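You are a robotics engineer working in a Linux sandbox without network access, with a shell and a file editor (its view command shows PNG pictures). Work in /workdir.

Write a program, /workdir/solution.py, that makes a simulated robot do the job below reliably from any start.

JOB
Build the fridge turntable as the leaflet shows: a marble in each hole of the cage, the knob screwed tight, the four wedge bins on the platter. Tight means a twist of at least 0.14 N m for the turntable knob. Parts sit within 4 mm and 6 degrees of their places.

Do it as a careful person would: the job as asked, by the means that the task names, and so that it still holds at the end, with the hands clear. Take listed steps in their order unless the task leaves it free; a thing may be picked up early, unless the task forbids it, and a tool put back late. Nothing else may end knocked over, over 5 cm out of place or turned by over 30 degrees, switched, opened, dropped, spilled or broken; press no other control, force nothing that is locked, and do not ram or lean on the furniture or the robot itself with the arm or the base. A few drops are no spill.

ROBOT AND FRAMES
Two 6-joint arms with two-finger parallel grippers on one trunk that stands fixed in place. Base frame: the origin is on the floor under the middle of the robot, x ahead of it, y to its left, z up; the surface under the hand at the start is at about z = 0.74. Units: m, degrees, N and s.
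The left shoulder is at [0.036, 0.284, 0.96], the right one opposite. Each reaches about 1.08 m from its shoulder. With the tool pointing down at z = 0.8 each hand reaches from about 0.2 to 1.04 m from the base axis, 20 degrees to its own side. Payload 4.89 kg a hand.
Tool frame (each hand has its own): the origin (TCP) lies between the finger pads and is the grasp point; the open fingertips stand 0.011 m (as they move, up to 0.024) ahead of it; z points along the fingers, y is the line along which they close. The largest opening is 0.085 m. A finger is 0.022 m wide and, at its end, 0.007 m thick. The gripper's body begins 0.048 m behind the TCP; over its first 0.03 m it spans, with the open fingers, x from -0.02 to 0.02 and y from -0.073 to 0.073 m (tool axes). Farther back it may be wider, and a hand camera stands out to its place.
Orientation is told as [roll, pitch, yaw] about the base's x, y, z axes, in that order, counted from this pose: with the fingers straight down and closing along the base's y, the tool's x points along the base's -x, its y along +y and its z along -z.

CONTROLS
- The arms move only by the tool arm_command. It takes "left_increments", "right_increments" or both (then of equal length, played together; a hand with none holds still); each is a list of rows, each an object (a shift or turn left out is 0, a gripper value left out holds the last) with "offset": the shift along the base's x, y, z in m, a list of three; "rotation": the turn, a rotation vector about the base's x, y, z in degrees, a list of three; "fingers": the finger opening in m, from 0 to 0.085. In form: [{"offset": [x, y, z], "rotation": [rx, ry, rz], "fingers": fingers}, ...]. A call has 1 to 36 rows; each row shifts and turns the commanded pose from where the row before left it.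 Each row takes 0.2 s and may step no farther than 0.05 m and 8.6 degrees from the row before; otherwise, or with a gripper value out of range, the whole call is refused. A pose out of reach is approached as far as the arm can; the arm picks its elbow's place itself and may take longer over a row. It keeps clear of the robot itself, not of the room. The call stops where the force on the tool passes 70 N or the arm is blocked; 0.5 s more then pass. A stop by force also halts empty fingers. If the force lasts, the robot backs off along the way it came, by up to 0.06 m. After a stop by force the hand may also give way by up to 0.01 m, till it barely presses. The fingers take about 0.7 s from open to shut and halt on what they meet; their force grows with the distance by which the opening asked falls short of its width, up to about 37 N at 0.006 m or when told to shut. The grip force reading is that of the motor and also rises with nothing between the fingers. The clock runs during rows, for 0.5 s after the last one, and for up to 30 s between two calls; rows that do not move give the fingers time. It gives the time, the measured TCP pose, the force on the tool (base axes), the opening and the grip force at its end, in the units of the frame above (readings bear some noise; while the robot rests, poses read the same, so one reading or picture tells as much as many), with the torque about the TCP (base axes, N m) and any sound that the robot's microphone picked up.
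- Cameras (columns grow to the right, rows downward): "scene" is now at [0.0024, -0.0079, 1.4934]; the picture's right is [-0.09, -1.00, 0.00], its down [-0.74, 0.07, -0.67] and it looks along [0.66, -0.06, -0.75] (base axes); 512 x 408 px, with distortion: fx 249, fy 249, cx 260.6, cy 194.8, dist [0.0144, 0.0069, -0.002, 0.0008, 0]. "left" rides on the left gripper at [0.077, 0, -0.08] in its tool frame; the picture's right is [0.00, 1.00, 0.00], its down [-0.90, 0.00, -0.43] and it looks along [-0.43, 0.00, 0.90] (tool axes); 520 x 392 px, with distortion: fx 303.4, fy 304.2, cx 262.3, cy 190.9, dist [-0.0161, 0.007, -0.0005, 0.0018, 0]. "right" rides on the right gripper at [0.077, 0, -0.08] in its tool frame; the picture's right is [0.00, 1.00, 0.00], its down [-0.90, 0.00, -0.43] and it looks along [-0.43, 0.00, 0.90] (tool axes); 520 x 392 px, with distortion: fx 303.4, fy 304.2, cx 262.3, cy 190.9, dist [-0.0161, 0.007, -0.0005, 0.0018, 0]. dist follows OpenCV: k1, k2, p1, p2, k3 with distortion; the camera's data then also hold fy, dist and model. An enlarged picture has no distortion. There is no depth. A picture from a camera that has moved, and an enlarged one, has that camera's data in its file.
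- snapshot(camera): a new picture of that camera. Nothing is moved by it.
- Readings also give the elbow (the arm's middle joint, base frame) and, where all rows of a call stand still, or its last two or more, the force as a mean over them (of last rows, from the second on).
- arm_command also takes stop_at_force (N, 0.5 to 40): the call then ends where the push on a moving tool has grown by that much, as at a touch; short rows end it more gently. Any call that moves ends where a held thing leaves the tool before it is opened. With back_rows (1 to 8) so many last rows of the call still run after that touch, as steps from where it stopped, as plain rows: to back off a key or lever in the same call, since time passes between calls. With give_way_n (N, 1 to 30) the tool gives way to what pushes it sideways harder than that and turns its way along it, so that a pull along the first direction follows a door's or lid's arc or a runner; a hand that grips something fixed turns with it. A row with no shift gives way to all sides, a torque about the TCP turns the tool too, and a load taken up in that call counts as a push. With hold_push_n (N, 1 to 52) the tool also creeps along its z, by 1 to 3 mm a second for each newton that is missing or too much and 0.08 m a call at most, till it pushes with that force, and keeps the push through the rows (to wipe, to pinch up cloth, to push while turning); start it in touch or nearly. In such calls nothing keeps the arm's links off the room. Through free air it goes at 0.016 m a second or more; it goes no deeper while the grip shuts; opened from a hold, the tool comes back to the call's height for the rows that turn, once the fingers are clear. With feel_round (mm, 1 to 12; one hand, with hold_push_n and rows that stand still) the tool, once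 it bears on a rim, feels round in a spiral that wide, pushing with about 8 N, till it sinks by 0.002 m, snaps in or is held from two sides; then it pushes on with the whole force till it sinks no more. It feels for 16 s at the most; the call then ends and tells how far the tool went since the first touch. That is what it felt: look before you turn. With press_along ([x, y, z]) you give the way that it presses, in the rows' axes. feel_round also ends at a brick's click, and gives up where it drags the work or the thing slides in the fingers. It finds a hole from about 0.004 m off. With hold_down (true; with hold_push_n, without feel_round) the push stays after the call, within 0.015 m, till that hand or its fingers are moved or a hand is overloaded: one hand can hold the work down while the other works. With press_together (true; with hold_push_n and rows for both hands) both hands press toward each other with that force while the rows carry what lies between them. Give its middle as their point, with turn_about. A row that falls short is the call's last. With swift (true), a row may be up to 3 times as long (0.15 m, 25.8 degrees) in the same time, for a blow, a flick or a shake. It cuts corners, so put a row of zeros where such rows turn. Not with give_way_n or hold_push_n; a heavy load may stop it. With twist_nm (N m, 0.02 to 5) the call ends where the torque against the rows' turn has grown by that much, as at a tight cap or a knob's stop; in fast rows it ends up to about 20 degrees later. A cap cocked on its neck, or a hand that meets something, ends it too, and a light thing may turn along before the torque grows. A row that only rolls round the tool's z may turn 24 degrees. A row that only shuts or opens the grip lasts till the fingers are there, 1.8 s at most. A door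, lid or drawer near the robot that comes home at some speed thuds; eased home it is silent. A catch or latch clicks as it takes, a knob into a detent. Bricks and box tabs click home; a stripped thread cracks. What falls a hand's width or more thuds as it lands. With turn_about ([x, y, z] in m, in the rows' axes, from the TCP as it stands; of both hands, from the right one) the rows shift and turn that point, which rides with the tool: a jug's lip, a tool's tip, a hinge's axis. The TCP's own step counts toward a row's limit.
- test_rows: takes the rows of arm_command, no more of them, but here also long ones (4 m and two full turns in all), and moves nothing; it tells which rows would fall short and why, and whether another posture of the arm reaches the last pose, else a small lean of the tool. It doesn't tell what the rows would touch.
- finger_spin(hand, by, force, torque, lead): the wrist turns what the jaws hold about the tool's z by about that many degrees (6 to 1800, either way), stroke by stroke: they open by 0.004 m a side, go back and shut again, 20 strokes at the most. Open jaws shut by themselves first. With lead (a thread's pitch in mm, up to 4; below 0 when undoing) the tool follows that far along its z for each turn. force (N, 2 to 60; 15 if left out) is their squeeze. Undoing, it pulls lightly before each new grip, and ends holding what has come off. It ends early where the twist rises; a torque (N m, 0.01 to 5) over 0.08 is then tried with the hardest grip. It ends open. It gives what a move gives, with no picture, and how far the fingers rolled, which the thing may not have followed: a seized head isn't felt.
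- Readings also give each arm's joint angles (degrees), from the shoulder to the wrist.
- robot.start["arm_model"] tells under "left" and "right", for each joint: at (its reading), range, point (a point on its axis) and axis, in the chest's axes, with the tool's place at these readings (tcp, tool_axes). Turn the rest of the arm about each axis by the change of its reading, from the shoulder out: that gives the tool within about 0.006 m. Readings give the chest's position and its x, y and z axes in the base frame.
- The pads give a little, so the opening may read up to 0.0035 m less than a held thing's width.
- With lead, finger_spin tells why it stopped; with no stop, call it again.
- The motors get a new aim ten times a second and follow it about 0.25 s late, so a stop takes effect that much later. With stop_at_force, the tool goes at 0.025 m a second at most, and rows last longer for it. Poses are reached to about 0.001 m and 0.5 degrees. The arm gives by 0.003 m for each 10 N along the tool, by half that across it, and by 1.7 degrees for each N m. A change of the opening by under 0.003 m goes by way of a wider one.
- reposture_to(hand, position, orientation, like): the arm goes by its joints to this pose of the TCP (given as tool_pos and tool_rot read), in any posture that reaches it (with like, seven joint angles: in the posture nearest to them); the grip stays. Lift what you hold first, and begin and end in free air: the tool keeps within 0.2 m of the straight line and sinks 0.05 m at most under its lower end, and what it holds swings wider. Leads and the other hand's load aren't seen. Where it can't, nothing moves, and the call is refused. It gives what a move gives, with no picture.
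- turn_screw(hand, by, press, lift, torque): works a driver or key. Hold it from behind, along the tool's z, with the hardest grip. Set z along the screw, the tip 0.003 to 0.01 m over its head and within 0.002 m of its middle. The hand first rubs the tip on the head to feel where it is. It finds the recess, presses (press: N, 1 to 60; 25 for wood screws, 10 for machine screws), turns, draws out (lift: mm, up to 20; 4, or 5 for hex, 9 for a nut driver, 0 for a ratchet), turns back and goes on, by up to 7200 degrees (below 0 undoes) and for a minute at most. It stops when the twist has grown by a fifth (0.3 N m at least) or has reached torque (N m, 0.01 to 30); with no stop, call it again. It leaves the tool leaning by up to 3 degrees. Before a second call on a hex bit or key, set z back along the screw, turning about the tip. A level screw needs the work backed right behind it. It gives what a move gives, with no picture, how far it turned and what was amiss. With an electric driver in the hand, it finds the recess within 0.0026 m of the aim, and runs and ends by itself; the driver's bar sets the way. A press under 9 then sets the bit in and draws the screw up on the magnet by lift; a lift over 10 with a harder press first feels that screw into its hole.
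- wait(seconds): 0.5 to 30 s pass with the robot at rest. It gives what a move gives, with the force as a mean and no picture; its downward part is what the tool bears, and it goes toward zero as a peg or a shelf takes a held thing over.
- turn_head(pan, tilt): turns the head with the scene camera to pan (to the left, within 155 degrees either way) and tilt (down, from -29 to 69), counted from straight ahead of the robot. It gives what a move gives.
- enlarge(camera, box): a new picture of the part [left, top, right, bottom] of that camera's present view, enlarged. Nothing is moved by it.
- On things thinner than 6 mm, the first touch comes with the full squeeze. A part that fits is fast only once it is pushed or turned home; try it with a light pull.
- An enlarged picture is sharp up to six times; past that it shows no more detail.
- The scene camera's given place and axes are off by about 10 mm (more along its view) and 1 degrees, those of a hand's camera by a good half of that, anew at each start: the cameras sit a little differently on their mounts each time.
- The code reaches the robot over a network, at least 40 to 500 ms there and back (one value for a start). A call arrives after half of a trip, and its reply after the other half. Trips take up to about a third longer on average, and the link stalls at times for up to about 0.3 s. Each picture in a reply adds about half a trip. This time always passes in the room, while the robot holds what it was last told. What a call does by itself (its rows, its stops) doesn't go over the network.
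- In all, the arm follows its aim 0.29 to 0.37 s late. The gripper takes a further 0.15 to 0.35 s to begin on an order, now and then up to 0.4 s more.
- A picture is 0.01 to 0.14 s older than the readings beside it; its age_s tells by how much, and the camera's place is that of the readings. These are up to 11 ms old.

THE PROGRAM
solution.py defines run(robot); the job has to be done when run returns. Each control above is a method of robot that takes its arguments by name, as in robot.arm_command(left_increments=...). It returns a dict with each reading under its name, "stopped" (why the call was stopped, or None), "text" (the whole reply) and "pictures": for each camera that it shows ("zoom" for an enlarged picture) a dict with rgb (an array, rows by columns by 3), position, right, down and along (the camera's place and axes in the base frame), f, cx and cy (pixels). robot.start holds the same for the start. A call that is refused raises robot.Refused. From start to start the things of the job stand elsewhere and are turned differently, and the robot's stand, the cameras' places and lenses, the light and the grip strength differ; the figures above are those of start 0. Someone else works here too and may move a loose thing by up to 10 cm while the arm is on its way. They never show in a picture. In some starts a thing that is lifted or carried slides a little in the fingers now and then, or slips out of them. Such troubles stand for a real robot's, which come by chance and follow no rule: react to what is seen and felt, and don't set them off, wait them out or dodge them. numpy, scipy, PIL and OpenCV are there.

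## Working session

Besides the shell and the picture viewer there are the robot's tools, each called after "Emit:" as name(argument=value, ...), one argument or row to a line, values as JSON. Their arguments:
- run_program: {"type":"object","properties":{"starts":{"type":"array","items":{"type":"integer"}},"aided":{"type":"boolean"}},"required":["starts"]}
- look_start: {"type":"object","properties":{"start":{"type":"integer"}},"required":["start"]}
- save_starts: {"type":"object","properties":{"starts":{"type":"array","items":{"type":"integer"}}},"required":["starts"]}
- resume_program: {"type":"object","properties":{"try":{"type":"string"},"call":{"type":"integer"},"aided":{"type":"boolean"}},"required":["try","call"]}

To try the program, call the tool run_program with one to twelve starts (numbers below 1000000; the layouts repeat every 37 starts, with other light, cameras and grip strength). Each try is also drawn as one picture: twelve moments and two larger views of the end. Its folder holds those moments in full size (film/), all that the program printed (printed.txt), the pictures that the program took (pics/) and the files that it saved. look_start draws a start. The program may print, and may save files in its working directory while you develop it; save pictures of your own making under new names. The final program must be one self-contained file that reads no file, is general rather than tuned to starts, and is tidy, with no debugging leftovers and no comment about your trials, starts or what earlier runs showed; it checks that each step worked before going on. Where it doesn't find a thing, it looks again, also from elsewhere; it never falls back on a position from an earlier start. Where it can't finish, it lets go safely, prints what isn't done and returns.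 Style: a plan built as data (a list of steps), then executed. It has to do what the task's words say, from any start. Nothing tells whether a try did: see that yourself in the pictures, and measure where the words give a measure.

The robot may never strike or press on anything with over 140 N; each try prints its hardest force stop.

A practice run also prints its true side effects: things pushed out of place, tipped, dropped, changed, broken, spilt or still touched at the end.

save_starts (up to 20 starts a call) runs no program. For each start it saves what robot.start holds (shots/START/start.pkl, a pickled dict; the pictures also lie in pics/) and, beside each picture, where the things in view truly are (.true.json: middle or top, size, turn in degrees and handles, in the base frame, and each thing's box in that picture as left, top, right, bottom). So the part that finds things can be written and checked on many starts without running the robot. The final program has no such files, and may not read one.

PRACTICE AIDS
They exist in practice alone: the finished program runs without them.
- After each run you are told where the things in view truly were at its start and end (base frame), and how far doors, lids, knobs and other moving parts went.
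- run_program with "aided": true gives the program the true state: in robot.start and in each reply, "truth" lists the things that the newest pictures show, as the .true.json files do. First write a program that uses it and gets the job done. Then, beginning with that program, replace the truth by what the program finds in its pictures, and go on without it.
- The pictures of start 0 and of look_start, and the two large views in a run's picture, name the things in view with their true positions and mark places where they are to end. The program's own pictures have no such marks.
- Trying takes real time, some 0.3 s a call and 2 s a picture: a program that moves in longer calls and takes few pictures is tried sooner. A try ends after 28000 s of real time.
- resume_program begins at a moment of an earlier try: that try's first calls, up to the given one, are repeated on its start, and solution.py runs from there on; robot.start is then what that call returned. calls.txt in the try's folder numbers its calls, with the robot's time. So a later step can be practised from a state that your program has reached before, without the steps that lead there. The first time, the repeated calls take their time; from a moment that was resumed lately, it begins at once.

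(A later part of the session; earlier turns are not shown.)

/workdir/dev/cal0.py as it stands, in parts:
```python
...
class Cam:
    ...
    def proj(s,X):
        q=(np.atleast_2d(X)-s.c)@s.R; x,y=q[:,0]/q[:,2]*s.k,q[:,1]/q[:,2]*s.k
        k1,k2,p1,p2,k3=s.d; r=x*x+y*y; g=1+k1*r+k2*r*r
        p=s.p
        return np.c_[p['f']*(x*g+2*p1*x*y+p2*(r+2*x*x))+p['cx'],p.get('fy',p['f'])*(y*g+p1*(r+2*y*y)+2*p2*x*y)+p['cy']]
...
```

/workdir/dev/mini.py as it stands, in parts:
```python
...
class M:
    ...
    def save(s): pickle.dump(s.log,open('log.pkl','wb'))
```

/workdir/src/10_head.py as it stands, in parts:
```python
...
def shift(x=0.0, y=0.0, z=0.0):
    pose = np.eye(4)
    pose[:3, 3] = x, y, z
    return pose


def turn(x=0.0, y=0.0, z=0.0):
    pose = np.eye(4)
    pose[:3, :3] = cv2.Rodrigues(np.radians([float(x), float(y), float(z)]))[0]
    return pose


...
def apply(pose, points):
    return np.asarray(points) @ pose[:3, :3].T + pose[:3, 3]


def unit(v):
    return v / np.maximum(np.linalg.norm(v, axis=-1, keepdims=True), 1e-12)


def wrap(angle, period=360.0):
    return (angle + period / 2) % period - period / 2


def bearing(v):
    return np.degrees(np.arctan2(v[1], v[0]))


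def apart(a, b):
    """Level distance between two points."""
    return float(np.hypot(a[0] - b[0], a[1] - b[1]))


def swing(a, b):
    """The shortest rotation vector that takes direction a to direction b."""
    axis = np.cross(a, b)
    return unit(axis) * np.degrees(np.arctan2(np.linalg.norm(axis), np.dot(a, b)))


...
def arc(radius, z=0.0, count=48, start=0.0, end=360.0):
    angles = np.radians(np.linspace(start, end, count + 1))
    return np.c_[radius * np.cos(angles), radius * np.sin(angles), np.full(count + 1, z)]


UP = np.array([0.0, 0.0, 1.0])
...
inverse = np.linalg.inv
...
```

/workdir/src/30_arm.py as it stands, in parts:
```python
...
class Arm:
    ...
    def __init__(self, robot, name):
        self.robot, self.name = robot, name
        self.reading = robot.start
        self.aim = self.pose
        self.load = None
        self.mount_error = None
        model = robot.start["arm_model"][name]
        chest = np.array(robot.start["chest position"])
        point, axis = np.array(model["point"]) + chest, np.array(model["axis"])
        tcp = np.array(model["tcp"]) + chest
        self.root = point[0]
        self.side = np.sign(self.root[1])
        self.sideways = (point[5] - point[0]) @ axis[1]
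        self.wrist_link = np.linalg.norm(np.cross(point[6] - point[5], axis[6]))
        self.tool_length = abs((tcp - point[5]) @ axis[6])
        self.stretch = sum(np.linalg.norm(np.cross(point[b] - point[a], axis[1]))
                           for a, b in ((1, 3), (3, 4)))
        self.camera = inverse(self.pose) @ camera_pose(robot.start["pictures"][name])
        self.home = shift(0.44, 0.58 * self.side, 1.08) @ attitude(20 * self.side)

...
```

View /workdir/view/a.png

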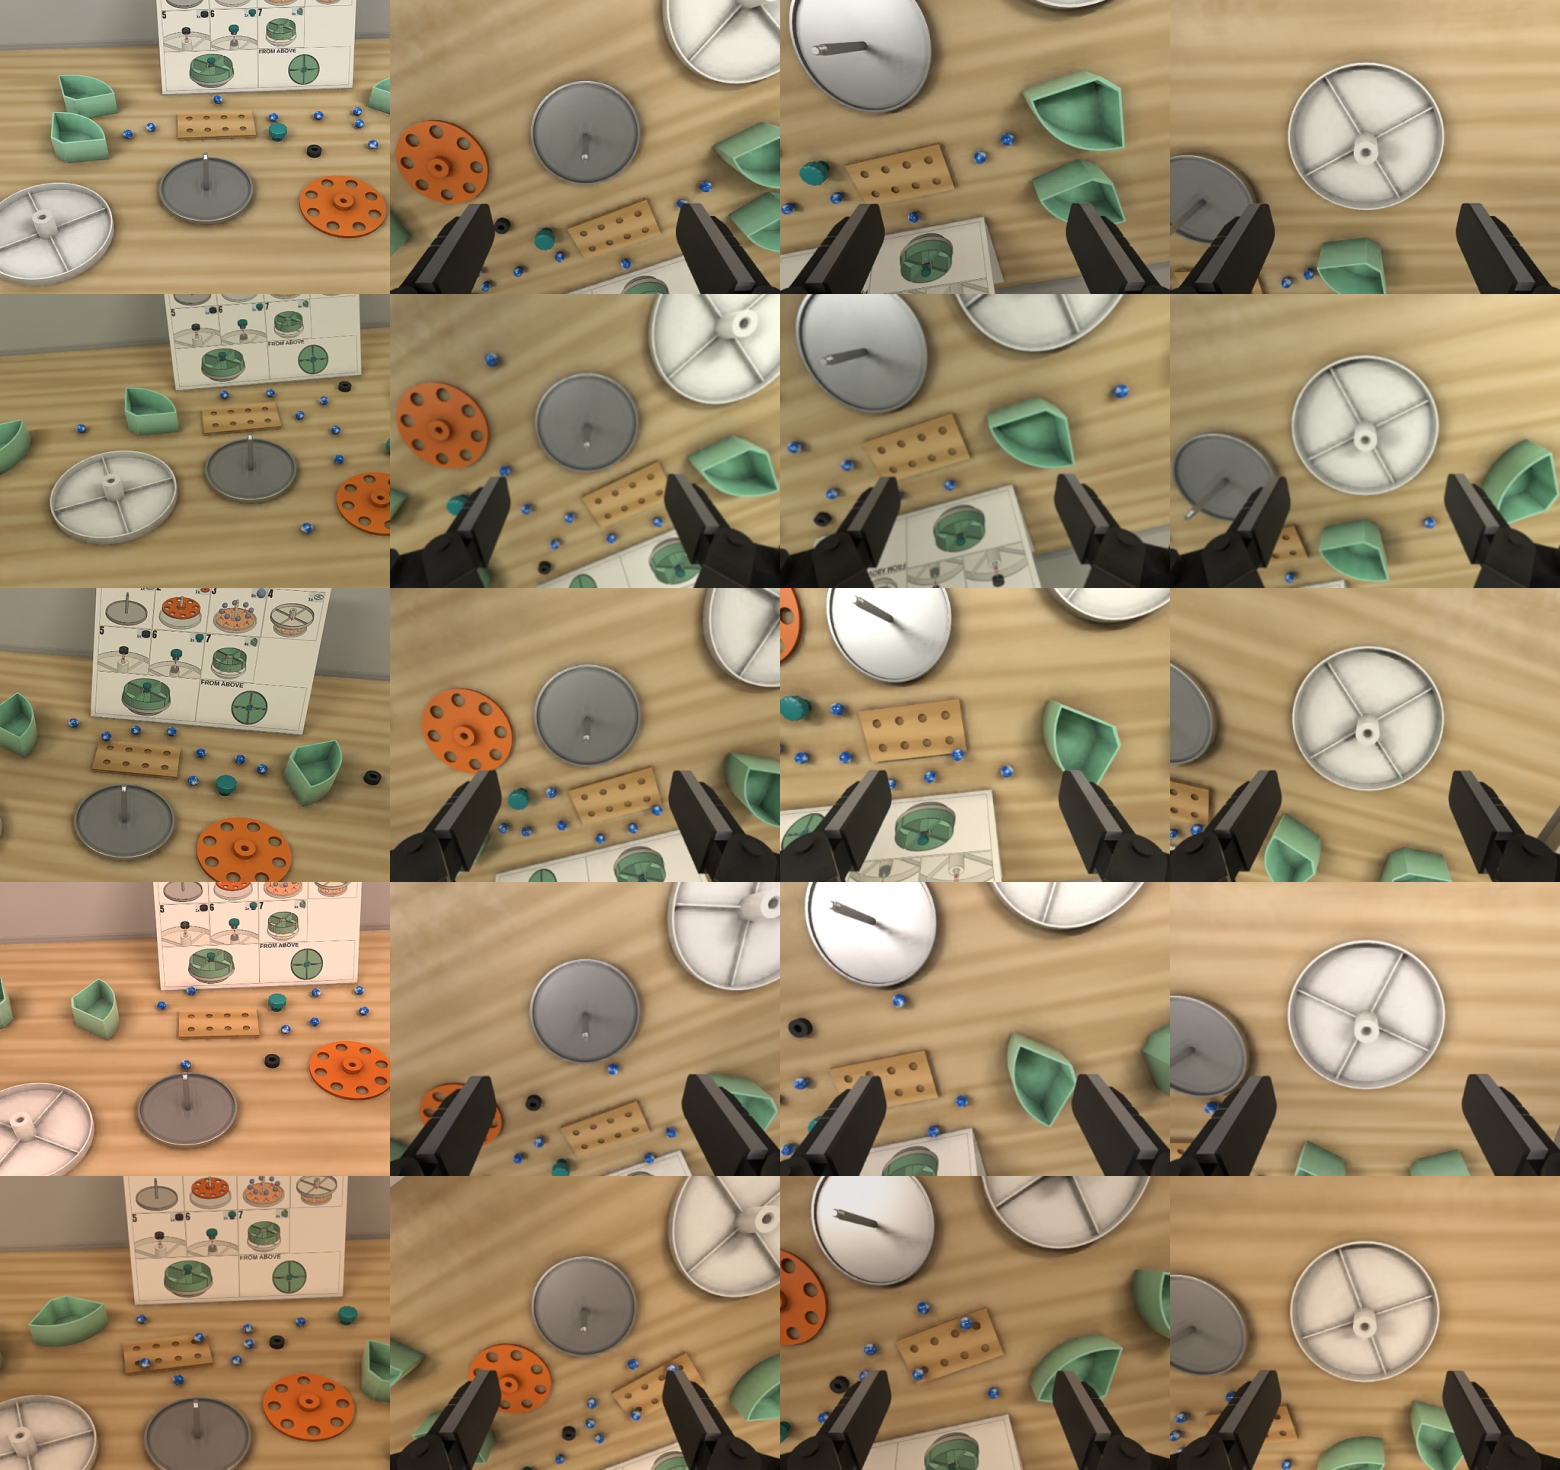

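```bash
cd /workdir && cat > dev/cols.py <<'EOF'
import sys; sys.path.insert(0,'dev')
from cal0 import *
import glob
from collections import defaultdict
np.set_printoptions(precision=2)
S=defaultdict(list); rng=np.random.default_rng(0)
for f in sorted(glob.glob('runs/006_start*/log.pkl')):
    L=pickle.load(open(f,'rb')); out=[]
    for l in L:
        if l['tag'] not in('wide',): continue
        im=l['pic']['rgb'].astype(float)+8; c=Cam(l['pic'])
        F=np.dstack([np.log(im[...,0]/im[...,1]),np.log(im[...,2]/im[...,1]),np.log(im.mean(2))])
        t=np.median(F[:230].reshape(-1,3),0); F=F-t; out.append(t)
        S['table'].append(F[:230][(abs(F[:230,:,:2])<0.13).all(2)][::50])
        for o in l['truth']:
            r,z={'marble':(0.005,0),'spacer':(0.008,0),'turntable knob':(0.012,0.012),'wedge bin':(0.035,0),'turntable base':(0.07,-0.04),'turntable platter':(0.1,-0.01),'marble cage':(0.04,0),'marble board':(0.03,0.004)}[o['name']]
            if o['name']=='marble board': bs=o['size']
            X=np.array(o['centre'])+np.c_[rng.uniform(-r,r,(100,2))*0.7,np.full(100,z)]
            uv=c.proj(X).round().astype(int)
            if uv.min()<20 or uv[:,0].max()>500 or uv[:,1].max()>220: continue
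            if r<0.015:
                key=-F[...,2] if o['name']=='spacer' else -F[...,0]
                d=max(((a,b) for a in range(-14,15) for b in range(-14,15)),key=lambda d:np.minimum(key[uv[:,1]+d[1],uv[:,0]+d[0]],1.0).sum()); uv=uv+d
            S[o['name']].append(F[uv[:,1],uv[:,0]])
    print(f,out[0],out[2],out[-3],out[-1])
for k,v in S.items():
    a=np.vstack(v); print(k,len(v),*[np.percentile(a[:,i],[1,10,50,90,99]) for i in range(3)])
print(bs)
EOF
python3 dev/cols.py
```

```text
runs/006_start1/log.pkl [ 0.19 -0.3   5.05] [ 0.19 -0.3   5.08] [ 0.14 -0.29  5.05] [ 0.14 -0.3   4.97]
runs/006_start11/log.pkl [ 0.14 -0.31  5.14] [ 0.13 -0.31  5.19] [ 0.13 -0.33  5.15] [ 0.13 -0.31  5.03]
runs/006_start2/log.pkl [ 0.14 -0.31  5.01] [ 0.14 -0.33  5.06] [ 0.12 -0.32  4.89] [ 0.12 -0.31  4.95]
runs/006_start4/log.pkl [ 0.13 -0.26  4.98] [ 0.13 -0.26  5.02] [ 0.14 -0.29  4.92] [ 0.14 -0.27  5.01]Traceback (most recent call last):
  File "/workdir/dev/cols.py", line 16, in <module>
    r,z={'marble':(0.005,0),'spacer':(0.008,0),'turntable knob':(0.012,0.012),'wedge bin':(0.035,0),'turntable base':(0.07,-0.04),'turntable platter':(0.1,-0.01),'marble cage':(0.04,0),'marble board':(0.03,0.004)}[o['name']]
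        ~~~~~~~~~~~~~~~~~~~~~~~~~~~~~~~~~~~~~~~~~~~~~~~~~~~~~~~~~~~~~~~~~~~~~~~~~~~~~~~~~~~~~~~~~~~~~~~~~~~~~~~~~~~~~~~~~~~~~~~~~~~~~~~~~~~~~~~~~~~~~~~~~~~~~~~~~~~~~~~~~~~~~~~~~~~~~~~~~~~~~~~~~~~~~~~~~~~~~~~~~~~~~^^^^^^^^^^^
KeyError: 'turntable leaflet'
```

```bash
cd /workdir && sed -i "s/^            r,z={/            if 'leaflet' in o['name']: print(o); continue\n            r,z={/; s/^    print(f,out.*/    pass/" dev/cols.py && python3 dev/cols.py | uniq
```

```text
{'name': 'turntable leaflet', 'centre': [0.959, 0.0, 0.873], 'size': [0.42, 0.193, 0.265], 'yaw': -90.0, 'tilt': 0, 'foot_top_z': [0.74, 1.005]}
table 80 [-0.03 -0.01  0.    0.03  0.08] [-0.1  -0.05 -0.01  0.03  0.06] [-0.64 -0.19  0.01  0.12  0.2 ]
marble cage 13 [0.38 0.42 0.46 0.53 0.76] [-1.02 -0.57 -0.44 -0.34 -0.27] [-1.26 -0.58 -0.21 -0.06  0.  ]
spacer 16 [-0.17 -0.14 -0.07  0.    0.07] [-0.07  0.04  0.16  0.27  0.3 ] [-2.37 -1.91 -1.4  -1.04 -0.92]
marble 118 [-1.09 -0.89 -0.77 -0.58 -0.39] [0.27 0.68 0.81 0.9  0.99] [-0.78 -0.6  -0.4  -0.2   0.15]
wedge bin 44 [-0.56 -0.51 -0.48 -0.45 -0.31] [-0.02  0.03  0.06  0.09  0.12] [-0.82 -0.52 -0.28 -0.09  0.13]
turntable base 8 [-0.14 -0.13 -0.12 -0.11 -0.1 ] [0.19 0.21 0.23 0.25 0.26] [-0.49 -0.28 -0.17 -0.05  0.34]
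turntable knob 3 [-1.14 -1.12 -1.08 -1.01 -0.99] [0.25 0.26 0.27 0.29 0.29] [-0.69 -0.66 -0.47 -0.41 -0.4 ]
marble board 1 [0.05 0.05 0.06 0.1  0.14] [-0.21 -0.16 -0.09 -0.08 -0.07] [-0.66 -0.39 -0.02  0.    0.01]
[0.156, 0.084, 0.009]
```

```bash
cd /workdir && cat > src/20_kinds.py <<'EOF'
# ---------------------------------------------------------------------------------- the parts
# A part's frame lies on its underside, on the turntable's axis; a marble's in its middle.

MARBLE_RADIUS = 0.010
HOLES = arc(0.058, count=8)[:8]
POST_TOP = 0.103
THREAD_PITCH_MM = 1.5
BIN_RADIUS, BIN_INSET, BIN_WALL, BIN_HEIGHT = 0.10475, 0.00375, 0.003, 0.055
SEAT = {"cage": 0.010, "marble": 0.020, "platter": 0.030, "spacer": 0.080, "knob": 0.093, "bin": 0.034}


def edge(curve, facing=None):
    """Rows of point, direction and the normal of the face that shows it (else: the wall's)."""
    along = unit(np.diff(curve, axis=0))
    normal = np.cross(along, UP) if facing is None else np.tile(facing, (len(along), 1))
    return np.stack([(curve[1:] + curve[:-1]) / 2, along, normal], axis=1)


def ring(radius, z, count=48, wall=0, centre=(0.0, 0.0, 0.0)):
    """A round edge: of a top face, or at the foot of an outer (1) or inner (-1) wall."""
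    curve = arc(radius / np.cos(np.pi / count), z, count) + centre
    return edge(curve[::wall], None) if wall else edge(curve, UP)


def wedge(inset, radius, corner, z):
    """A bin's outline: a quarter disc with its point cut off."""
    start = np.degrees(np.arcsin(inset / radius))
    bow = arc(radius, z, 30, start, 90 - start)
    a, b = (inset, corner, z), (corner, inset, z)
    return np.vstack([bow, np.linspace(bow[-1], a, 17)[1:], np.linspace(a, b, 7)[1:],
                      np.linspace(b, bow[0], 17)[1:]])


def oblong(depth, width):
    return np.array([(1, -1, 0), (1, 1, 0), (-1, 1, 0), (-1, -1, 0)]) * (depth / 2, width / 2, 0)


def prism(outline, top):
    return np.vstack([outline, outline * (1, 1, 0) + top * UP])


def drum(radius, top, bottom=0.0):
    return prism(arc(radius, bottom, 20)[:-1], top)


@dataclass(eq=False)
class Kind:
    colour: str
    footprint: np.ndarray
    levels: tuple           # heights at which it fills its footprint
    solids: list            # corner points of convex pieces
    edges: list = ()
    period: float = 0.0     # the turn after which it looks the same; 0 if it is round
    width: float = 0.0      # between the pads when it is held
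    count: int = 1

    @cached_property
    def planes(self):
        return [np.unique(ConvexHull(solid).equations.round(6), axis=0) for solid in self.solids]

    @cached_property
    def corners(self):
        return np.vstack(self.solids)

    @cached_property
    def middle(self):
        return (self.solids[0].min(axis=0) + self.solids[0].max(axis=0)) / 2

    @cached_property
    def size(self):
        return float(np.linalg.norm(self.solids[0] - self.middle, axis=1).max())


BIN_OUTLINE = wedge(BIN_INSET, BIN_RADIUS, 0.025, 0.0)
RIBS = [edge(apply(turn(z=yaw), np.linspace((0.022, y, 0.012), (0.102, y, 0.012), 15)), UP)
        for yaw in (0, 90, 180, 270) for y in (-0.0015, 0.0015)]
KINDS = {
    "leaflet": Kind("grey", oblong(0.193, 0.42), (0.0,),
                    [np.vstack([oblong(0.193, 0.42), oblong(0.004, 0.42) + 0.265 * UP])], period=180),
    "board": Kind("brown", oblong(0.084, 0.156), (0.009,), [prism(oblong(0.084, 0.156), 0.009)],
                  period=180),
    "base": Kind("grey", arc(0.085), (0.003, 0.015), [drum(0.086, 0.015), drum(0.008, POST_TOP)],
                 [ring(0.085, 0.015, 80), ring(0.081, 0.015, 80)]),
    "cage": Kind("orange", arc(0.075), (0.003,), [drum(0.076, 0.006), drum(0.017, 0.018)],
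                 [ring(0.075, 0.006, 64), ring(0.075, 0.0, 64, 1), ring(0.017, 0.018, 32)]
                 + [ring(0.011, z, 20, wall, hole) for hole in HOLES for z, wall in ((0.006, 0), (0.0, -1))],
                 period=45, width=0.034),
    "marble": Kind("blue", arc(MARBLE_RADIUS), (0.006, 0.014), [drum(0.010, 0.010, -0.010)],
                   [ring(MARBLE_RADIUS, 0.0, 60)], width=0.020, count=8),
    "platter": Kind("grey", arc(0.110), (0.003, 0.020), [drum(0.111, 0.020), drum(0.016, 0.050)],
                    [ring(0.110, 0.020, 90), ring(0.107, 0.020, 90), ring(0.016, 0.050, 40),
                     ring(0.007, 0.050, 20)] + RIBS, period=90, width=0.031),
    "spacer": Kind("black", arc(0.014), (0.001, 0.012), [drum(0.014, 0.012)],
                   [ring(0.014, 0.012), ring(0.014, 0.0, wall=1), ring(0.007, 0.012, 24)], width=0.028),
    "knob": Kind("teal", arc(0.018), (0.015, 0.029), [drum(0.018, 0.030, 0.015), drum(0.011, 0.015)],
                 [ring(0.0176, 0.029), ring(0.0176, 0.015, wall=1)], width=0.036),
    "bin": Kind("green", BIN_OUTLINE, (0.003, BIN_HEIGHT), [prism(BIN_OUTLINE[::2], BIN_HEIGHT)],
                [edge(BIN_OUTLINE + BIN_HEIGHT * UP, UP), edge(BIN_OUTLINE),
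                 edge(wedge(BIN_INSET + BIN_WALL, BIN_RADIUS - BIN_WALL, 0.0281, BIN_HEIGHT), UP)],
                period=360, width=0.004, count=4),
}


@dataclass(eq=False)
class Thing:
    kind: str
    pose: np.ndarray
    fitted: bool = False    # it is part of the turntable by now

    @property
    def origin(self):
        return self.pose[:3, 3]

    @property
    def middle(self):
        return apply(self.pose, KINDS[self.kind].middle)

    def distance(self, points):
        """From each point to this thing; below 0 inside it."""
        local = apply(inverse(self.pose), points)
        return np.min([(local @ planes[:, :3].T + planes[:, 3]).max(axis=-1)
                       for planes in KINDS[self.kind].planes], axis=0)


def clearance(points, things, enough=0.03):
    """The least distance from the points to the things, up to `enough`."""
    least = enough
    for thing in things:
        corners = apply(thing.pose, KINDS[thing.kind].corners)
        near = ((points > corners.min(axis=0) - enough) & (points < corners.max(axis=0) + enough)).all(axis=1)
        if near.any():
            least = min(least, thing.distance(points[near]).min())
    return least


EOF
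cat > src/40_vision.py <<'EOF'
# ---------------------------------------------------------------------------------- seeing

MAP_CELL = 0.002
MAP_CORNER = np.array([0.2, -0.9])
MAP_SIZE = (550, 900)


def camera_pose(picture):
    pose = shift(*picture["position"])
    u, _, v = np.linalg.svd(np.array([picture["right"], picture["down"], picture["along"]]).T)
    pose[:3, :3] = u @ v
    return pose


def nudge(six):
    return shift(*six[:3]) @ turn(*six[3:6])


class View:
    """A picture, freed of distortion, with its camera. Colours are told against the table's."""

    def __init__(self, picture, mount_error=None, table_tone=None):
        self.lens = np.array([[picture["f"], 0, picture["cx"]],
                              [0, picture.get("fy", picture["f"]), picture["cy"]], [0, 0, 1.0]])
        self.rgb = np.ascontiguousarray(picture["rgb"]).astype(np.float32)
        self.size = self.rgb.shape[1::-1]
        if np.any(picture.get("dist", 0)):
            maps = cv2.initUndistortRectifyMap(self.lens, np.array(picture["dist"], float), None,
                                               self.lens, self.size, cv2.CV_32FC1)
            self.rgb = cv2.remap(self.rgb, *maps, cv2.INTER_LINEAR, borderMode=cv2.BORDER_REPLICATE)
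        self.told_pose = camera_pose(picture)
        self.pose = self.told_pose if mount_error is None else self.told_pose @ nudge(mount_error)
        self.table_tone = table_tone
        self.clear = np.zeros(self.rgb.shape[:2], np.uint8)
        self.clear[3:-3, 3:-3] = 1

    @property
    def eye(self):
        return self.pose[:3, 3]

    def project(self, points):
        local = (points - self.eye) @ self.pose[:3, :3] @ self.lens.T
        return local[..., :2] / np.maximum(local[..., 2:], 0.005)

    def cast(self, pixels, z):
        rays = np.c_[pixels, np.ones(len(pixels))] @ inverse(self.lens).T @ self.pose[:3, :3].T
        return self.eye + rays * (z - self.eye[2]) / rays[:, 2:]

    def hide(self, corners):
        """Marks what lies behind this convex body as not seen."""
        cv2.fillConvexPoly(self.clear, cv2.convexHull(self.project(corners).round().astype(np.int32)), 0)

    @staticmethod
    def sample(image, pixels):
        """The image at an array (rows by columns by 2) of pixels; 0 outside."""
        return cv2.remap(image.astype(np.float32, copy=False), pixels.astype(np.float32), None, cv2.INTER_LINEAR)

    def sees(self, points):
        return self.sample(self.clear, self.project(points)[None])[0] > 0.99

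    def from_above(self, image, z):
        """The image laid on the level plane at height z, in the map's cells (rows are y)."""
        plane = np.array([[MAP_CELL, 0, 0], [0, MAP_CELL, 0], np.r_[MAP_CORNER, z] - self.eye]).T
        to_pixels = self.lens @ self.pose[:3, :3].T @ plane
        laid = cv2.warpPerspective(image.astype(np.float32), to_pixels, MAP_SIZE,
                                   flags=cv2.INTER_LINEAR | cv2.WARP_INVERSE_MAP)
        rows, columns = np.ogrid[:MAP_SIZE[1], :MAP_SIZE[0]]
        laid[to_pixels[2, 0] * columns + to_pixels[2, 1] * rows + to_pixels[2, 2] <= 0] = 0
        return laid

    @cached_property
    def tone(self):
        """Logarithms of red to green, blue to green and brightness."""
        rgb = cv2.GaussianBlur(self.rgb, (0, 0), 0.7) + 8
        return np.log(np.dstack([rgb[..., 0] / rgb[..., 1], rgb[..., 2] / rgb[..., 1], rgb.mean(axis=2)]))

    @cached_property
    def colours(self):
        red, blue, light = np.moveaxis(self.tone - self.table_tone, 2, 0)
        return {"table": (np.abs(red) < 0.07) & (np.abs(blue) < 0.09) & (light > -0.6),
                "brown": (red - blue > 0.085) & (red < 0.24),
                "orange": (red > 0.24) & (blue < -0.12),
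                "grey": (blue - red > 0.18) & (blue > 0.11) & (red > -0.28) & (light > -1.1),
                "black": (light < -0.85) & (red > -0.28) & (red < 0.1) & (blue > -0.02) & (blue < 0.45),
                "blue": (blue > 0.42) & (blue > -0.55 * red) & (red < -0.2),
                "teal": (red < -0.62) & (blue > 0.15) & (blue < -0.5 * red),
                "green": (red < -0.24) & (red > -0.8) & (blue < 0.19)}

    @cached_property
    def slopes(self):
        smooth = cv2.GaussianBlur(self.rgb, (0, 0), 0.9)
        smooth = np.sqrt(smooth + 10) * 23
        return [cv2.Sobel(smooth, cv2.CV_32F, *order) / 8 for order in ((1, 0), (0, 1))]

    @cached_property
    def grain(self):
        """Each pixel's edge direction as a doubled angle; its length nears 1 on a clear edge."""
        gx, gy = self.slopes
        xx, yy, xy = (gx * gx).sum(axis=2), (gy * gy).sum(axis=2), (gx * gy).sum(axis=2)
        return np.dstack([xx - yy, 2 * xy]) * (self.clear / (xx + yy + 50))[..., None]


@lru_cache(maxsize=None)
def stencil(name, yaw):
    """Weights that reward a part's colour just inside its footprint and punish it just outside."""
    kind = KINDS[name]
    band = 3 if kind.size < 0.03 else 5
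    outline = apply(turn(z=yaw), kind.footprint - kind.middle)[:, :2] / MAP_CELL
    half = int(np.abs(outline).max()) + band + 2
    cells = np.dstack(np.mgrid[-half:half + 1, -half:half + 1][::-1])
    planes = ConvexHull(outline).equations
    outside = (cells @ planes[:, :2].T + planes[:, 2]).max(axis=2)
    inner, outer = (outside <= 0) & (outside > -band), (outside > 0) & (outside < band)
    return (inner / inner.sum() - outer / outer.sum()).astype(np.float32) / 2


def spot(views, name, floor, within=1.0, least=0.45):
    """Finds things of one kind that stand at the height `floor`, by colour and footprint; best first."""
    kind = KINDS[name]
    votes, voters = 0.0, 0.0
    for view in views:
        heights = [floor + level for level in kind.levels]
        filled = np.min([view.from_above(view.colours[kind.colour], z) for z in heights], axis=0)
        seen = np.min([view.from_above(view.clear, z) for z in heights], axis=0) * within
        votes, voters = votes + (2 * filled - 1) * seen, voters + seen
    evidence = (votes / np.maximum(voters, 1)).astype(np.float32)
    x, y, width, height = cv2.boundingRect((evidence > 0).astype(np.uint8))
    if not width:
        return []
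    left, top = max(x - 12, 0), max(y - 12, 0)
    evidence = evidence[top:y + height + 12, left:x + width + 12]
    yaws = {"bin": range(0, 360, 8), "board": range(0, 180, 5), "leaflet": range(-30, 31, 2)}.get(name, [0])
    scores = np.array([cv2.filter2D(evidence, -1, stencil(name, yaw), borderType=cv2.BORDER_CONSTANT)
                       for yaw in yaws])
    best = scores.max(axis=0)
    things = []
    while best.max() > least and len(things) < 30:
        row, column = np.unravel_index(best.argmax(), best.shape)
        middle = MAP_CORNER + MAP_CELL * np.array([left + column, top + row])
        pose = (shift(*middle, floor - kind.corners[:, 2].min()) @ turn(z=yaws[scores[:, row, column].argmax()])
                @ shift(*-kind.middle[:2]))
        things.append(Thing(name, pose))
        cv2.circle(best, (int(column), int(row)), int(1.15 * kind.size / MAP_CELL), -1.0, -1)
    return things


def shown_edges(view, name, pose):
    """The part's edge points that face the camera (in its own frame) and their normals in the picture."""
    points, along, facing = np.moveaxis(np.vstack(KINDS[name].edges), 1, 0)
    eye = apply(inverse(pose), view.eye)
    if name == "marble":
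        towards = turn(*swing(UP, unit(eye)))
        points, along, facing = (apply(towards, rows) for rows in (points, along, facing))
    shown = (unit(eye - points) * facing).sum(axis=1) > 0.08
    points, along = points[shown], along[shown]
    run = unit(view.project(apply(pose, points + 1e-4 * along)) - view.project(apply(pose, points)))
    return points, run[:, ::-1] * (1, -1)


def match_edges(view, name, pose, reach):
    """Pairs model points with picture edges up to `reach` pixels off. Also gives the share paired."""
    points, normals = shown_edges(view, name, pose)
    offsets = np.arange(-reach - 0.1, reach + 0.15, 0.1)
    pixels = view.project(apply(pose, points))[:, None] + offsets[:, None] * normals[:, None]
    gx, gy = (view.sample(slope, pixels) for slope in view.slopes)
    strength = np.linalg.norm(gx * normals[:, None, :1] + gy * normals[:, None, 1:], axis=2)
    strength = ndimage.gaussian_filter1d(strength, 5, axis=1, mode="nearest")
    peak = strength.argmax(axis=1)
    seen = view.sample(view.clear, pixels).min(axis=1) > 0.99
    good = seen & (peak > 0) & (peak < len(offsets) - 1) & (strength.max(axis=1) > 3.5)
    return points[good], pixels[good, peak[good]], normals[good], good.sum() / max(seen.sum(), 15)


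def edge_misses(view, pose, match):
    points, pixels, normals, _ = match
    return ((view.project(apply(pose, points)) - pixels) * normals).sum(axis=1)


def fit(view, name, guess, spans, frame=None):
    """Fits a part's edges to a picture. Gives its pose and the share of its edges that were found.

    `spans` tells how far it may lie from the guess: three shifts and three turns along the axes of
    `frame` (the base's axes at the part's middle if left out).
    """
    spans = np.array(spans, float)
    free = np.flatnonzero(spans)
    if frame is None:
        frame = shift(*apply(guess, KINDS[name].middle))
    in_frame = inverse(frame) @ guess

    def poses(shares):
        six = np.zeros((len(shares), 6))
        six[:, free] = shares * spans[free]
        moves = np.tile(np.eye(4), (len(six), 1, 1))
        moves[:, :3, :3] = Rotation.from_rotvec(six[:, 3:], degrees=True).as_matrix()
        moves[:, :3, 3] = six[:, :3]
        return frame @ moves @ in_frame

    def pixels(shares, points):
        tried = poses(shares)
        return view.project(points @ tried[:, :3, :3].transpose(0, 2, 1) + tried[:, None, :3, 3])

    def lattice(counts, blur):
        axes = [np.arange(-n, n + 1) * blur / r for n, r in zip(counts, reach)]
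        return np.array(list(itertools.product(*axes)))

    points, normals = shown_edges(view, name, guess)
    moved = pixels(0.1 * np.eye(len(free)), points) - view.project(apply(guess, points))
    reach = 10 * np.abs((moved * normals).sum(axis=2)).max(axis=1) + 1e-6
    blur = 1.5
    while np.prod(2 * np.round(reach / blur) + 1) > 2500:
        blur *= 1.15
    tried = lattice(np.round(reach / blur), blur)
    while True:
        grain = view.sample(cv2.GaussianBlur(view.grain, (0, 0), 0.6 * blur), pixels(tried, points))
        doubled = np.c_[normals[:, 0] ** 2 - normals[:, 1] ** 2, 2 * normals[:, 0] * normals[:, 1]]
        best = tried[np.argsort(-np.einsum("tpk,pk->t", grain, doubled))[:8]]
        points, normals = shown_edges(view, name, poses(best[:1])[0])
        if blur < 1.2:
            break
        blur *= 0.6
        tried = (best[:, None] + lattice(reach > blur, blur)).reshape(-1, len(free))
    share = best[0]
    for window in (2.5, 2.0, 2.0):
        match = match_edges(view, name, poses(share[None])[0], window)
        share = least_squares(lambda s: np.r_[edge_misses(view, poses(s[None])[0], match), 0.5 * s],
                              share, loss="soft_l1", f_scale=0.5).x
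    return poses(share[None])[0], match[3]


def solve_mount(views, poses):
    """A camera's mounting error, from its views of the cage and the pose that each view suggests.

    Gives the error, the cage's true pose and the typical miss in pixels.
    """
    first = poses[0]
    yaw = bearing(first[:3, 0])
    poses = [pose @ turn(z=45 * round((yaw - bearing(pose[:3, 0])) / 45)) for pose in poses]

    def place(x):
        for view in views:
            view.pose = view.told_pose @ nudge(x)
        return shift(*x[6:9]) @ turn(z=x[9])

    def misses(x):
        cage = place(x)
        return np.concatenate([edge_misses(view, cage, match) for view, match in zip(views, matches)])

    x = np.r_[np.zeros(6), first[:3, 3], yaw]
    for _ in range(3):
        matches = [match_edges(view, "cage", pose, 2.0) for view, pose in zip(views, poses)]
        x = least_squares(misses, x, loss="soft_l1", f_scale=0.5, x_scale="jac").x
        poses = [place(x)] * len(views)
    return x[:6], poses[0], min(match[3] for match in matches)


EOF
sed -i 's/lattice(reach > blur, blur)/lattice((reach > blur).astype(int), blur)/; s/and the typical miss in pixels/and the least share of its edges that a view bears out/' src/40_vision.py
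cat > dev/lib.py <<'EOF'
import glob,pickle,time,sys
exec(''.join(open(f).read() for f in sorted(glob.glob('/workdir/src/*.py'))))
from PIL import Image
np.set_printoptions(precision=2,suppress=True,linewidth=170)
def overlay(view,items,s=1):
    im=cv2.resize(np.clip(view.rgb*(0.6+0.4*view.clear[...,None])+30*(1-view.clear[...,None]),0,255).astype(np.uint8),None,fx=s,fy=s,interpolation=cv2.INTER_CUBIC)
    for name,pose in items:
        pts=shown_edges(view,name,pose)[0] if len(KINDS[name].edges) else KINDS[name].corners
        for q in view.project(apply(pose,pts)):
            q=((q+0.5)*s-0.5).round().astype(int)
            if 0<=q[0]<im.shape[1] and 0<=q[1]<im.shape[0]:
                if len(KINDS[name].edges): im[q[1],q[0]]=(255,0,255)
                else: cv2.circle(im,tuple(map(int,q)),2,(255,0,0),-1)
    return im
def sheet(ims,cols,out='view/a.png'):
    H=max(i.shape[0] for i in ims);W=max(i.shape[1] for i in ims)
    M=np.zeros((H*((len(ims)+cols-1)//cols),W*cols,3),np.uint8)
    for k,i in enumerate(ims): M[k//cols*H:k//cols*H+i.shape[0],k%cols*W:k%cols*W+i.shape[1]]=i
    Image.fromarray(M).save(out)
NAMES={'turntable base':'base','marble cage':'cage','marble':'marble','turntable platter':'platter','spacer':'spacer','wedge bin':'bin','turntable knob':'knob','marble board':'board','turntable leaflet':'leaflet'}
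EOF
cat > dev/t1.py <<'EOF'
exec(open('dev/lib.py').read())
ims=[]
for f in sorted(glob.glob('runs/006_start*/log.pkl')):
    L=pickle.load(open(f,'rb')); T={}
    for l in L:
        for t in l['truth']: T[(NAMES[t['name']],tuple(t['centre']))]=t
    def near(n,m):
        c=[t for k,t in T.items() if k[0]==n]
        return min(c,key=lambda t:apart(t['centre'],m)) if c else None
    v=View(L[0]['pic']); tone=np.median(v.from_above(v.tone,.74)[300:600,130:350].reshape(-1,3),0); v.table_tone=tone
    lab,_=ndimage.label(ndimage.binary_opening(v.from_above(v.colours['table'],.74)>.5,iterations=3))
    m=lab==np.bincount(lab[lab>0]).argmax(); within=np.zeros(m.shape,np.uint8); cv2.fillConvexPoly(within,cv2.convexHull(cv2.findNonZero(m.astype(np.uint8))),1)
    within=cv2.erode(within,np.ones((11,11),np.uint8))
    tiles=[View(l['pic'],None,tone) for l in L if l['tag']=='tile']; t0=time.time(); found=[]
    for n in KINDS: found+=spot(tiles,n,.74,within,0.25 if n=='leaflet' else 0.45)
    print(f,round(time.time()-t0,1),' '.join('%s:%s'%(t.kind[:3],round(1000*apart(near(t.kind,t.middle)['centre'],t.middle)) if near(t.kind,t.middle) else '?') for t in found))
    ims.append(overlay(tiles[4],[(t.kind,t.pose) for t in found]))
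    w=View([l for l in L if l['tag']=='wide'][0]['pic']); tone=np.median(w.tone[:230].reshape(-1,3),0)
    views=[View(l['pic'],None,tone) for l in L if l['tag']=='cal']; poses=[];q=[]; t0=time.time()
    for v in views:
        p,s=fit(v,'cage',spot([v],'cage',.74,least=0.3)[0].pose,[.004,.004,.02,0,0,23]); p,s=fit(v,'cage',p,[.002,.002,.004,2,2,2]); poses.append(p);q.append(s)
    me,cage,s=solve_mount(views,poses)
    print('  cal',np.array(q),me[:3]*1000,me[3:],(cage[:3,3]-near('cage',cage[:3,3])['centre'])*1000+[0,0,9],round(s,2),round(time.time()-t0,1))
    out=[]
    for l in L:
        if l['hand']=='right' and l['tag'] in NAMES:
            n=NAMES[l['tag']]; v=View(l['pic'],me,tone); c=spot([v],n,.74)
            if not c: out.append(n+' NONE'); continue
            p,s=fit(v,n,c[0].pose,[.004,.004,0,0,0,8*(n=='bin')]); t=Thing(n,p); tr=near(n,t.middle)
            out.append('%s %s %.2f'%(n,((t.middle-tr['centre'])[:2]*1000).round(1),s)+(' %.1f'%wrap(bearing(p[:3,0])-tr['yaw']) if n=='bin' else ''))
            if 'start5' in f and n!='bin': ims.insert(0,overlay(v,[(n,p)]))
    print('  ',*out)
sheet(ims[:6],3)
EOF
python3 dev/t1.py
```

```text
runs/006_start1/log.pkl 2.4 lea:? boa:7 bas:14 cag:11 mar:17 mar:16 mar:15 mar:15 mar:15 mar:13 mar:14 pla:8 spa:13 kno:11 bin:12 bin:17 bin:12 bin:12
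  cal [0.94 0.93 0.88 0.96 0.92] [ 0.42 -3.8   5.57] [-0.39  0.06  0.06] [-0.45  0.59  0.2 ] 0.88 2.6
   base [0.6 1.4] 0.54 spacer [-0.1  0.7] 0.87 bin [-0.6  0.7] 0.84 0.2 bin [-0.6  0.6] 0.88 0.6
runs/006_start11/log.pkl 2.3 lea:? boa:? bas:21 cag:22 mar:27 mar:24 mar:21 mar:21 mar:19 mar:32 mar:31 mar:441 pla:20 kno:30 bin:22 bin:28 bin:26 bin:30
  cal [0.94 0.91 0.88 0.98 0.92] [ 1.22 -2.33  8.71] [-0.68  0.24  0.75] [ 0.66 -0.06  0.57] 0.88 2.1
   base [0.8 0. ] 0.74 spacer [ 0.6 -0.3] 0.81 bin [ 0.4 -2.8] 0.59 -2.5 bin [0.1 0. ] 0.92 -0.3
runs/006_start2/log.pkl 2.1 lea:? boa:? bas:2 cag:5 mar:11 mar:10 mar:8 mar:11 mar:8 mar:10 mar:9 mar:6 pla:7 spa:9 kno:13 bin:8 bin:11 bin:12 bin:9
  cal [0.96 0.92 0.87 0.98 0.91] [-3.57  0.08  3.76] [-0.13  0.7  -0.99] [0.29 0.42 0.6 ] 0.87 1.7
   base [0.3 0.8] 0.72 spacer [-0.1  0.5] 0.90 bin [7.3 3.4] 0.43 1.3 bin [-0.5  0.2] 0.88 0.1
runs/006_start4/log.pkl 1.9 lea:? boa:3 bas:4 mar:7 mar:4 mar:6 mar:11 mar:4 mar:3 mar:9 mar:8 mar:445 mar:406 pla:6 spa:8 kno:9 bin:8 bin:15 bin:9 bin:16
  cal [0.93 0.94 0.86 1.   0.91] [ -4.42  -0.84 -10.17] [-0.06  0.06 -0.23] [ 0.39 -0.65  0.54] 0.86 1.9
   base [ 0.3 -0.2] 0.66 spacer [0.7 0.2] 0.84 bin [ 0.4 -0.3] 0.96 -0.4 bin [-0.7  0.3] 0.87 0.3
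runs/006_start5/log.pkl 2.3 lea:15 boa:? bas:10 cag:12 mar:13 mar:17 mar:13 mar:14 mar:14 mar:13 mar:13 mar:542 mar:512 mar:12 mar:550 mar:518 mar:560 mar:514 mar:544 pla:7 spa:16 kno:12 bin:12 bin:13 bin:11 bin:15
  cal [0.93 0.91 0.86 1.   0.91] [ 4.65  1.52 -0.11] [ 0.51  0.31 -0.38] [-0.71  0.33  0.3 ] 0.87 2.2
   base [-0.7  1.1] 0.55 spacer [-0.6  0.4] 0.72 bin [-0.4  0.6] 0.87 0.6 bin [-0.8  0.2] 0.84 0.3
runs/006_start6/log.pkl 2.3 lea:? boa:? bas:11 cag:9 mar:8 mar:12 mar:12 mar:10 mar:6 mar:567 mar:563 mar:9 mar:10 mar:11 pla:15 spa:9 kno:? bin:16 bin:15 bin:10 bin:9
  cal [0.95 0.92 0.87 0.98 0.92] [-1.33  4.69  8.79] [ 0.25 -0.1  -0.58] [-0.06  0.56  0.83] 0.87 2.5
   base [0.5 0.8] 0.81 spacer [0.3 0.9] 0.88 bin [0.6 0.3] 0.87 0.4 bin [0.3 0.8] 0.87 0.7
runs/006_start7/log.pkl 2.2 lea:? boa:13 bas:17 cag:18 mar:17 mar:21 mar:19 mar:15 mar:23 mar:22 mar:14 pla:9 spa:17 kno:16 bin:21 bin:9 bin:13 bin:21
  cal [0.94 0.93 0.87 1.   0.91] [ 0.28  1.89 -5.41] [ 0.25 -0.14  0.3 ] [ 0.32 -0.23  0.46] 0.87 2.0
   base [ 1.4 -0. ] 0.66 spacer [0.3 0.1] 0.84 bin [-0.2 -0.6] 0.78 0.3 bin [ 0.  -1.2] 0.95 0.5
runs/006_start8/log.pkl 2.6 lea:? boa:? bas:19 cag:17 mar:16 mar:19 mar:16 mar:16 mar:17 mar:422 mar:16 mar:548 mar:21 pla:23 spa:16 kno:18 bin:23 bin:17 bin:26 bin:20
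  cal [0.93 0.93 0.86 1.   0.9 ] [  3.57   1.11 -12.77] [-0.57 -0.42 -0.05] [0.6  0.11 0.58] 0.86 2.2
   base [1.  0.2] 0.73 spacer [1.1 0.6] 0.84 bin [ 4.8 -4.5] 0.43 -0.3 bin [0.1 0.2] 0.90 0.1
```

View /workdir/view/a.png

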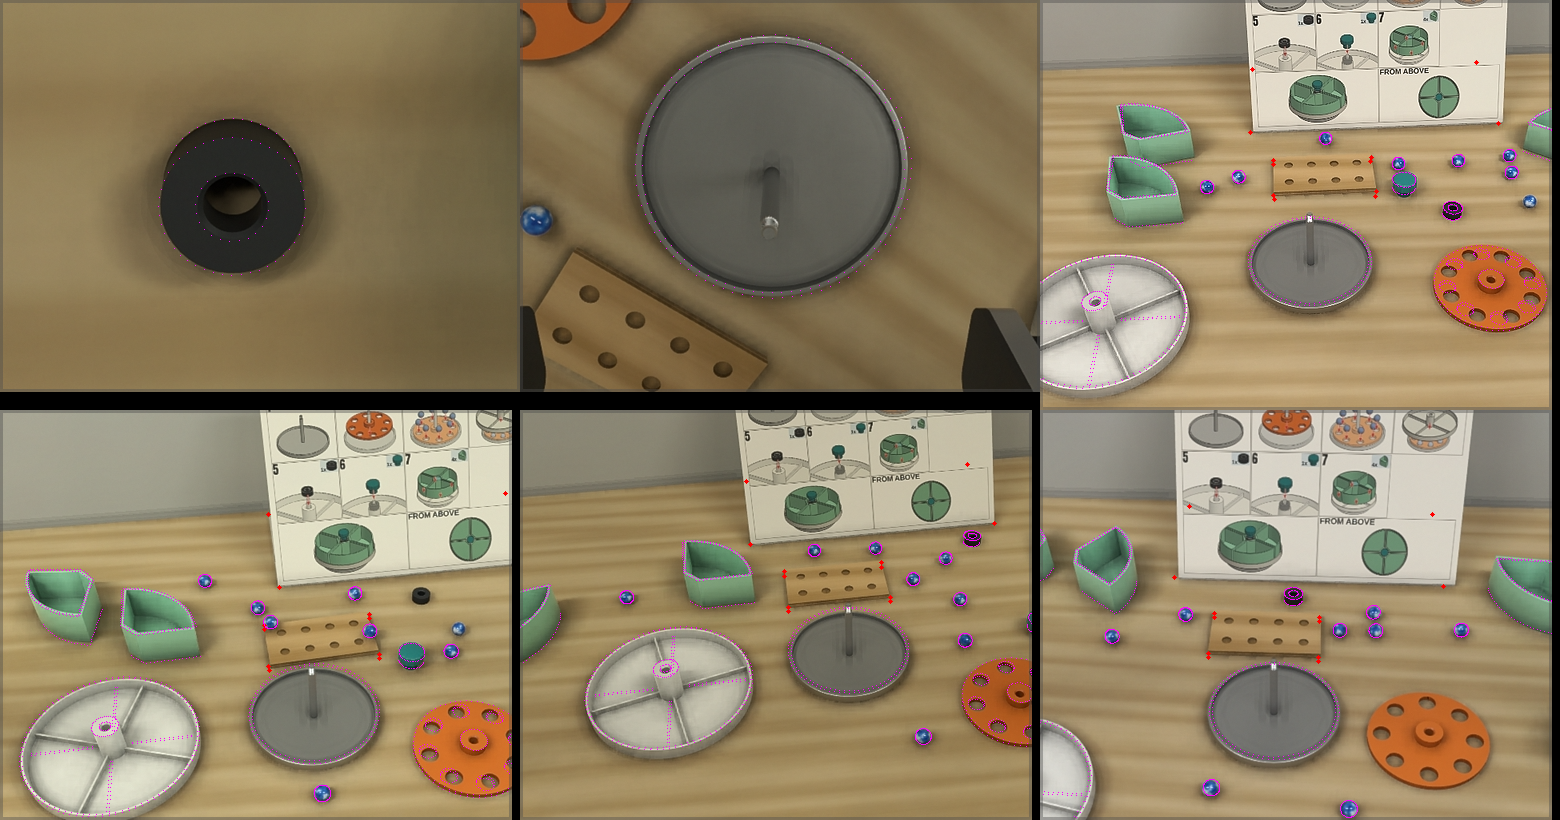

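```bash
cd /workdir && cat > dev/t2.py <<'EOF'
exec(open('dev/lib.py').read())
# residual (dr,dz) of each model ring, after calibration
def ringfit(items,name):
    R={}
    for v,p in items:
        pts,pix,n,_=match_edges(v,name,p,2.5)
        for P,e,nn in zip(pts,pix,n):
            r=np.hypot(*P[:2]); c=np.zeros(3)
            if name=='cage' and 0.04<r<0.072: c=HOLES[np.linalg.norm(HOLES-P,axis=1).argmin()]; r=np.hypot(*(P-c)[:2])
            u=unit((P-c)*[1,1,0]); f=lambda X:v.project(apply(p,X))@nn
            R.setdefault((round(r*1000,1),round(P[2]*1000,1)),[]).append((f(P+u*1e-3)-f(P),f(P+UP*1e-3)-f(P),e@nn-f(P)))
    for k,a in R.items():
        a=np.array(a)
        if len(a)>25:
            s=least_squares(lambda x:a[:,:2]@x-a[:,2],[0,0],loss='soft_l1',f_scale=.3); print('  ',name,k,len(a),s.x,np.median(abs(s.fun)).round(2))
I={n:[] for n in KINDS}; ims=[]
for f in sorted(glob.glob('runs/006_start*/log.pkl')):
    L=pickle.load(open(f,'rb'))
    w=View([l for l in L if l['tag']=='wide'][0]['pic']); tone=np.median(w.tone[:230].reshape(-1,3),0)
    views=[View(l['pic'],None,tone) for l in L if l['tag']=='cal']; poses=[]
    for v in views:
        p,s=fit(v,'cage',spot([v],'cage',.74,least=0.3)[0].pose,[.004,.004,.02,0,0,23]); p,s=fit(v,'cage',p,[.002,.002,.004,2,2,2]); poses.append(p)
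    me,cage,s=solve_mount(views,poses); I['cage']+=[(v,cage) for v in views]; print(cage[2,3].round(5),end=' ')
    for l in L:
        if l['hand']=='right' and l['tag'] in NAMES and l['tag']!='wedge bin':
            n=NAMES[l['tag']]; v=View(l['pic'],me,tone); c=spot([v],n,.74)
            I[n].append((v,fit(v,n,c[0].pose,[.004,.004,0,0,0,0])[0]))
        if l['tag']=='turntable platter':
            v=View(l['pic']); v.table_tone=np.median(v.tone[:200,:40].reshape(-1,3),0); c=spot([v],'platter',.74,least=.3)
            p=fit(v,'platter',c[0].pose,[.004,.004,.02,0,0,45])[0]; I['platter'].append((v,fit(v,'platter',p,[.002,.002,.004,2,2,2])[0]))
    if f.split('/')[1] in('006_start4','006_start11','006_start5'):
        v=View(L[0]['pic']); tone=np.median(v.from_above(v.tone,.74)[300:600,130:350].reshape(-1,3),0)
        v=View([l for l in L if l['tag']=='tile'][4],None,tone) if 0 else View([l for l in L if l['tag']=='tile'][4 if 'start5' not in f else 0]['pic'],None,tone)
        im=v.rgb*0.5
        for c,col in dict(brown=(150,100,0),orange=(255,120,0),grey=(200,200,200),black=(255,0,255),blue=(0,0,255),teal=(0,255,255),green=(0,255,0)).items(): im[v.colours[c]]=col
        ims.append(im.astype(np.uint8))
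print()
for n in I: ringfit(I[n],n)
ims+=[overlay(v,[('base',p)],2)[100:510,250:762] for v,p in I['base'][:1]]+[overlay(v,[('base',p)],2)[350:760,250:762] for v,p in I['base'][:1]]+[overlay(v,[('platter',p)],2)[350:760,250:762] for v,p in I['platter'][:1]]
sheet(ims,3)
EOF
python3 dev/t2.py
```

```text
0.7402 0.74057 0.7406 0.74054 0.7403 0.74083 0.74046 0.74058 
   base (np.float64(85.0), np.float64(15.0)) 472 [-0.37 -1.99] 0.35
   base (np.float64(81.0), np.float64(15.0)) 592 [-0.12 -2.07] 0.33
   cage (np.float64(75.0), np.float64(6.0)) 2555 [0.35 0.23] 0.16
   cage (np.float64(75.0), np.float64(0.0)) 199 [-0.37 -1.73] 0.2
   cage (np.float64(17.0), np.float64(18.0)) 1225 [-0.12 -0.86] 0.15
   cage (np.float64(11.0), np.float64(6.0)) 6400 [ 0.   -0.21] 0.47
   cage (np.float64(11.0), np.float64(0.0)) 2015 [ 0.92 -1.43] 0.51
   platter (np.float64(110.0), np.float64(20.0)) 720 [-0.02  0.06] 0.08
   platter (np.float64(107.0), np.float64(20.0)) 480 [-0.04  0.27] 0.13
   platter (np.float64(16.0), np.float64(50.0)) 291 [0.02 0.01] 0.12
   platter (np.float64(7.0), np.float64(50.0)) 76 [0.02 0.18] 0.34
   platter (np.float64(36.3), np.float64(12.0)) 53 [-1.18 -0.15] 0.1
   platter (np.float64(42.0), np.float64(12.0)) 56 [-0.9  -0.15] 0.11
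   platter (np.float64(47.7), np.float64(12.0)) 55 [-2.57 -0.19] 0.11
   platter (np.float64(53.4), np.float64(12.0)) 56 [-2.59 -0.22] 0.1
   platter (np.float64(59.2), np.float64(12.0)) 56 [-3.08 -0.19] 0.08
   platter (np.float64(64.9), np.float64(12.0)) 56 [-2.89 -0.23] 0.11
   platter (np.float64(70.6), np.float64(12.0)) 56 [-4.13 -0.2 ] 0.08
   platter (np.float64(76.3), np.float64(12.0)) 56 [-4.08 -0.18] 0.08
   platter (np.float64(82.0), np.float64(12.0)) 56 [-3.9  -0.13] 0.12
   platter (np.float64(87.7), np.float64(12.0)) 56 [-3.04 -0.12] 0.09
   platter (np.float64(93.4), np.float64(12.0)) 56 [-1.7  -0.06] 0.13
   platter (np.float64(99.2), np.float64(12.0)) 56 [2.03 0.13] 0.11
   platter (np.float64(30.6), np.float64(12.0)) 42 [-1.   -0.08] 0.1
   platter (np.float64(24.9), np.float64(12.0)) 40 [-0.51 -0.1 ] 0.11
   spacer (np.float64(14.0), np.float64(12.0)) 366 [-0.13 -0.4 ] 0.19
   spacer (np.float64(14.0), np.float64(0.0)) 151 [-0.07  0.14] 0.15
   spacer (np.float64(7.0), np.float64(12.0)) 116 [-0.27 -0.23] 0.16
```

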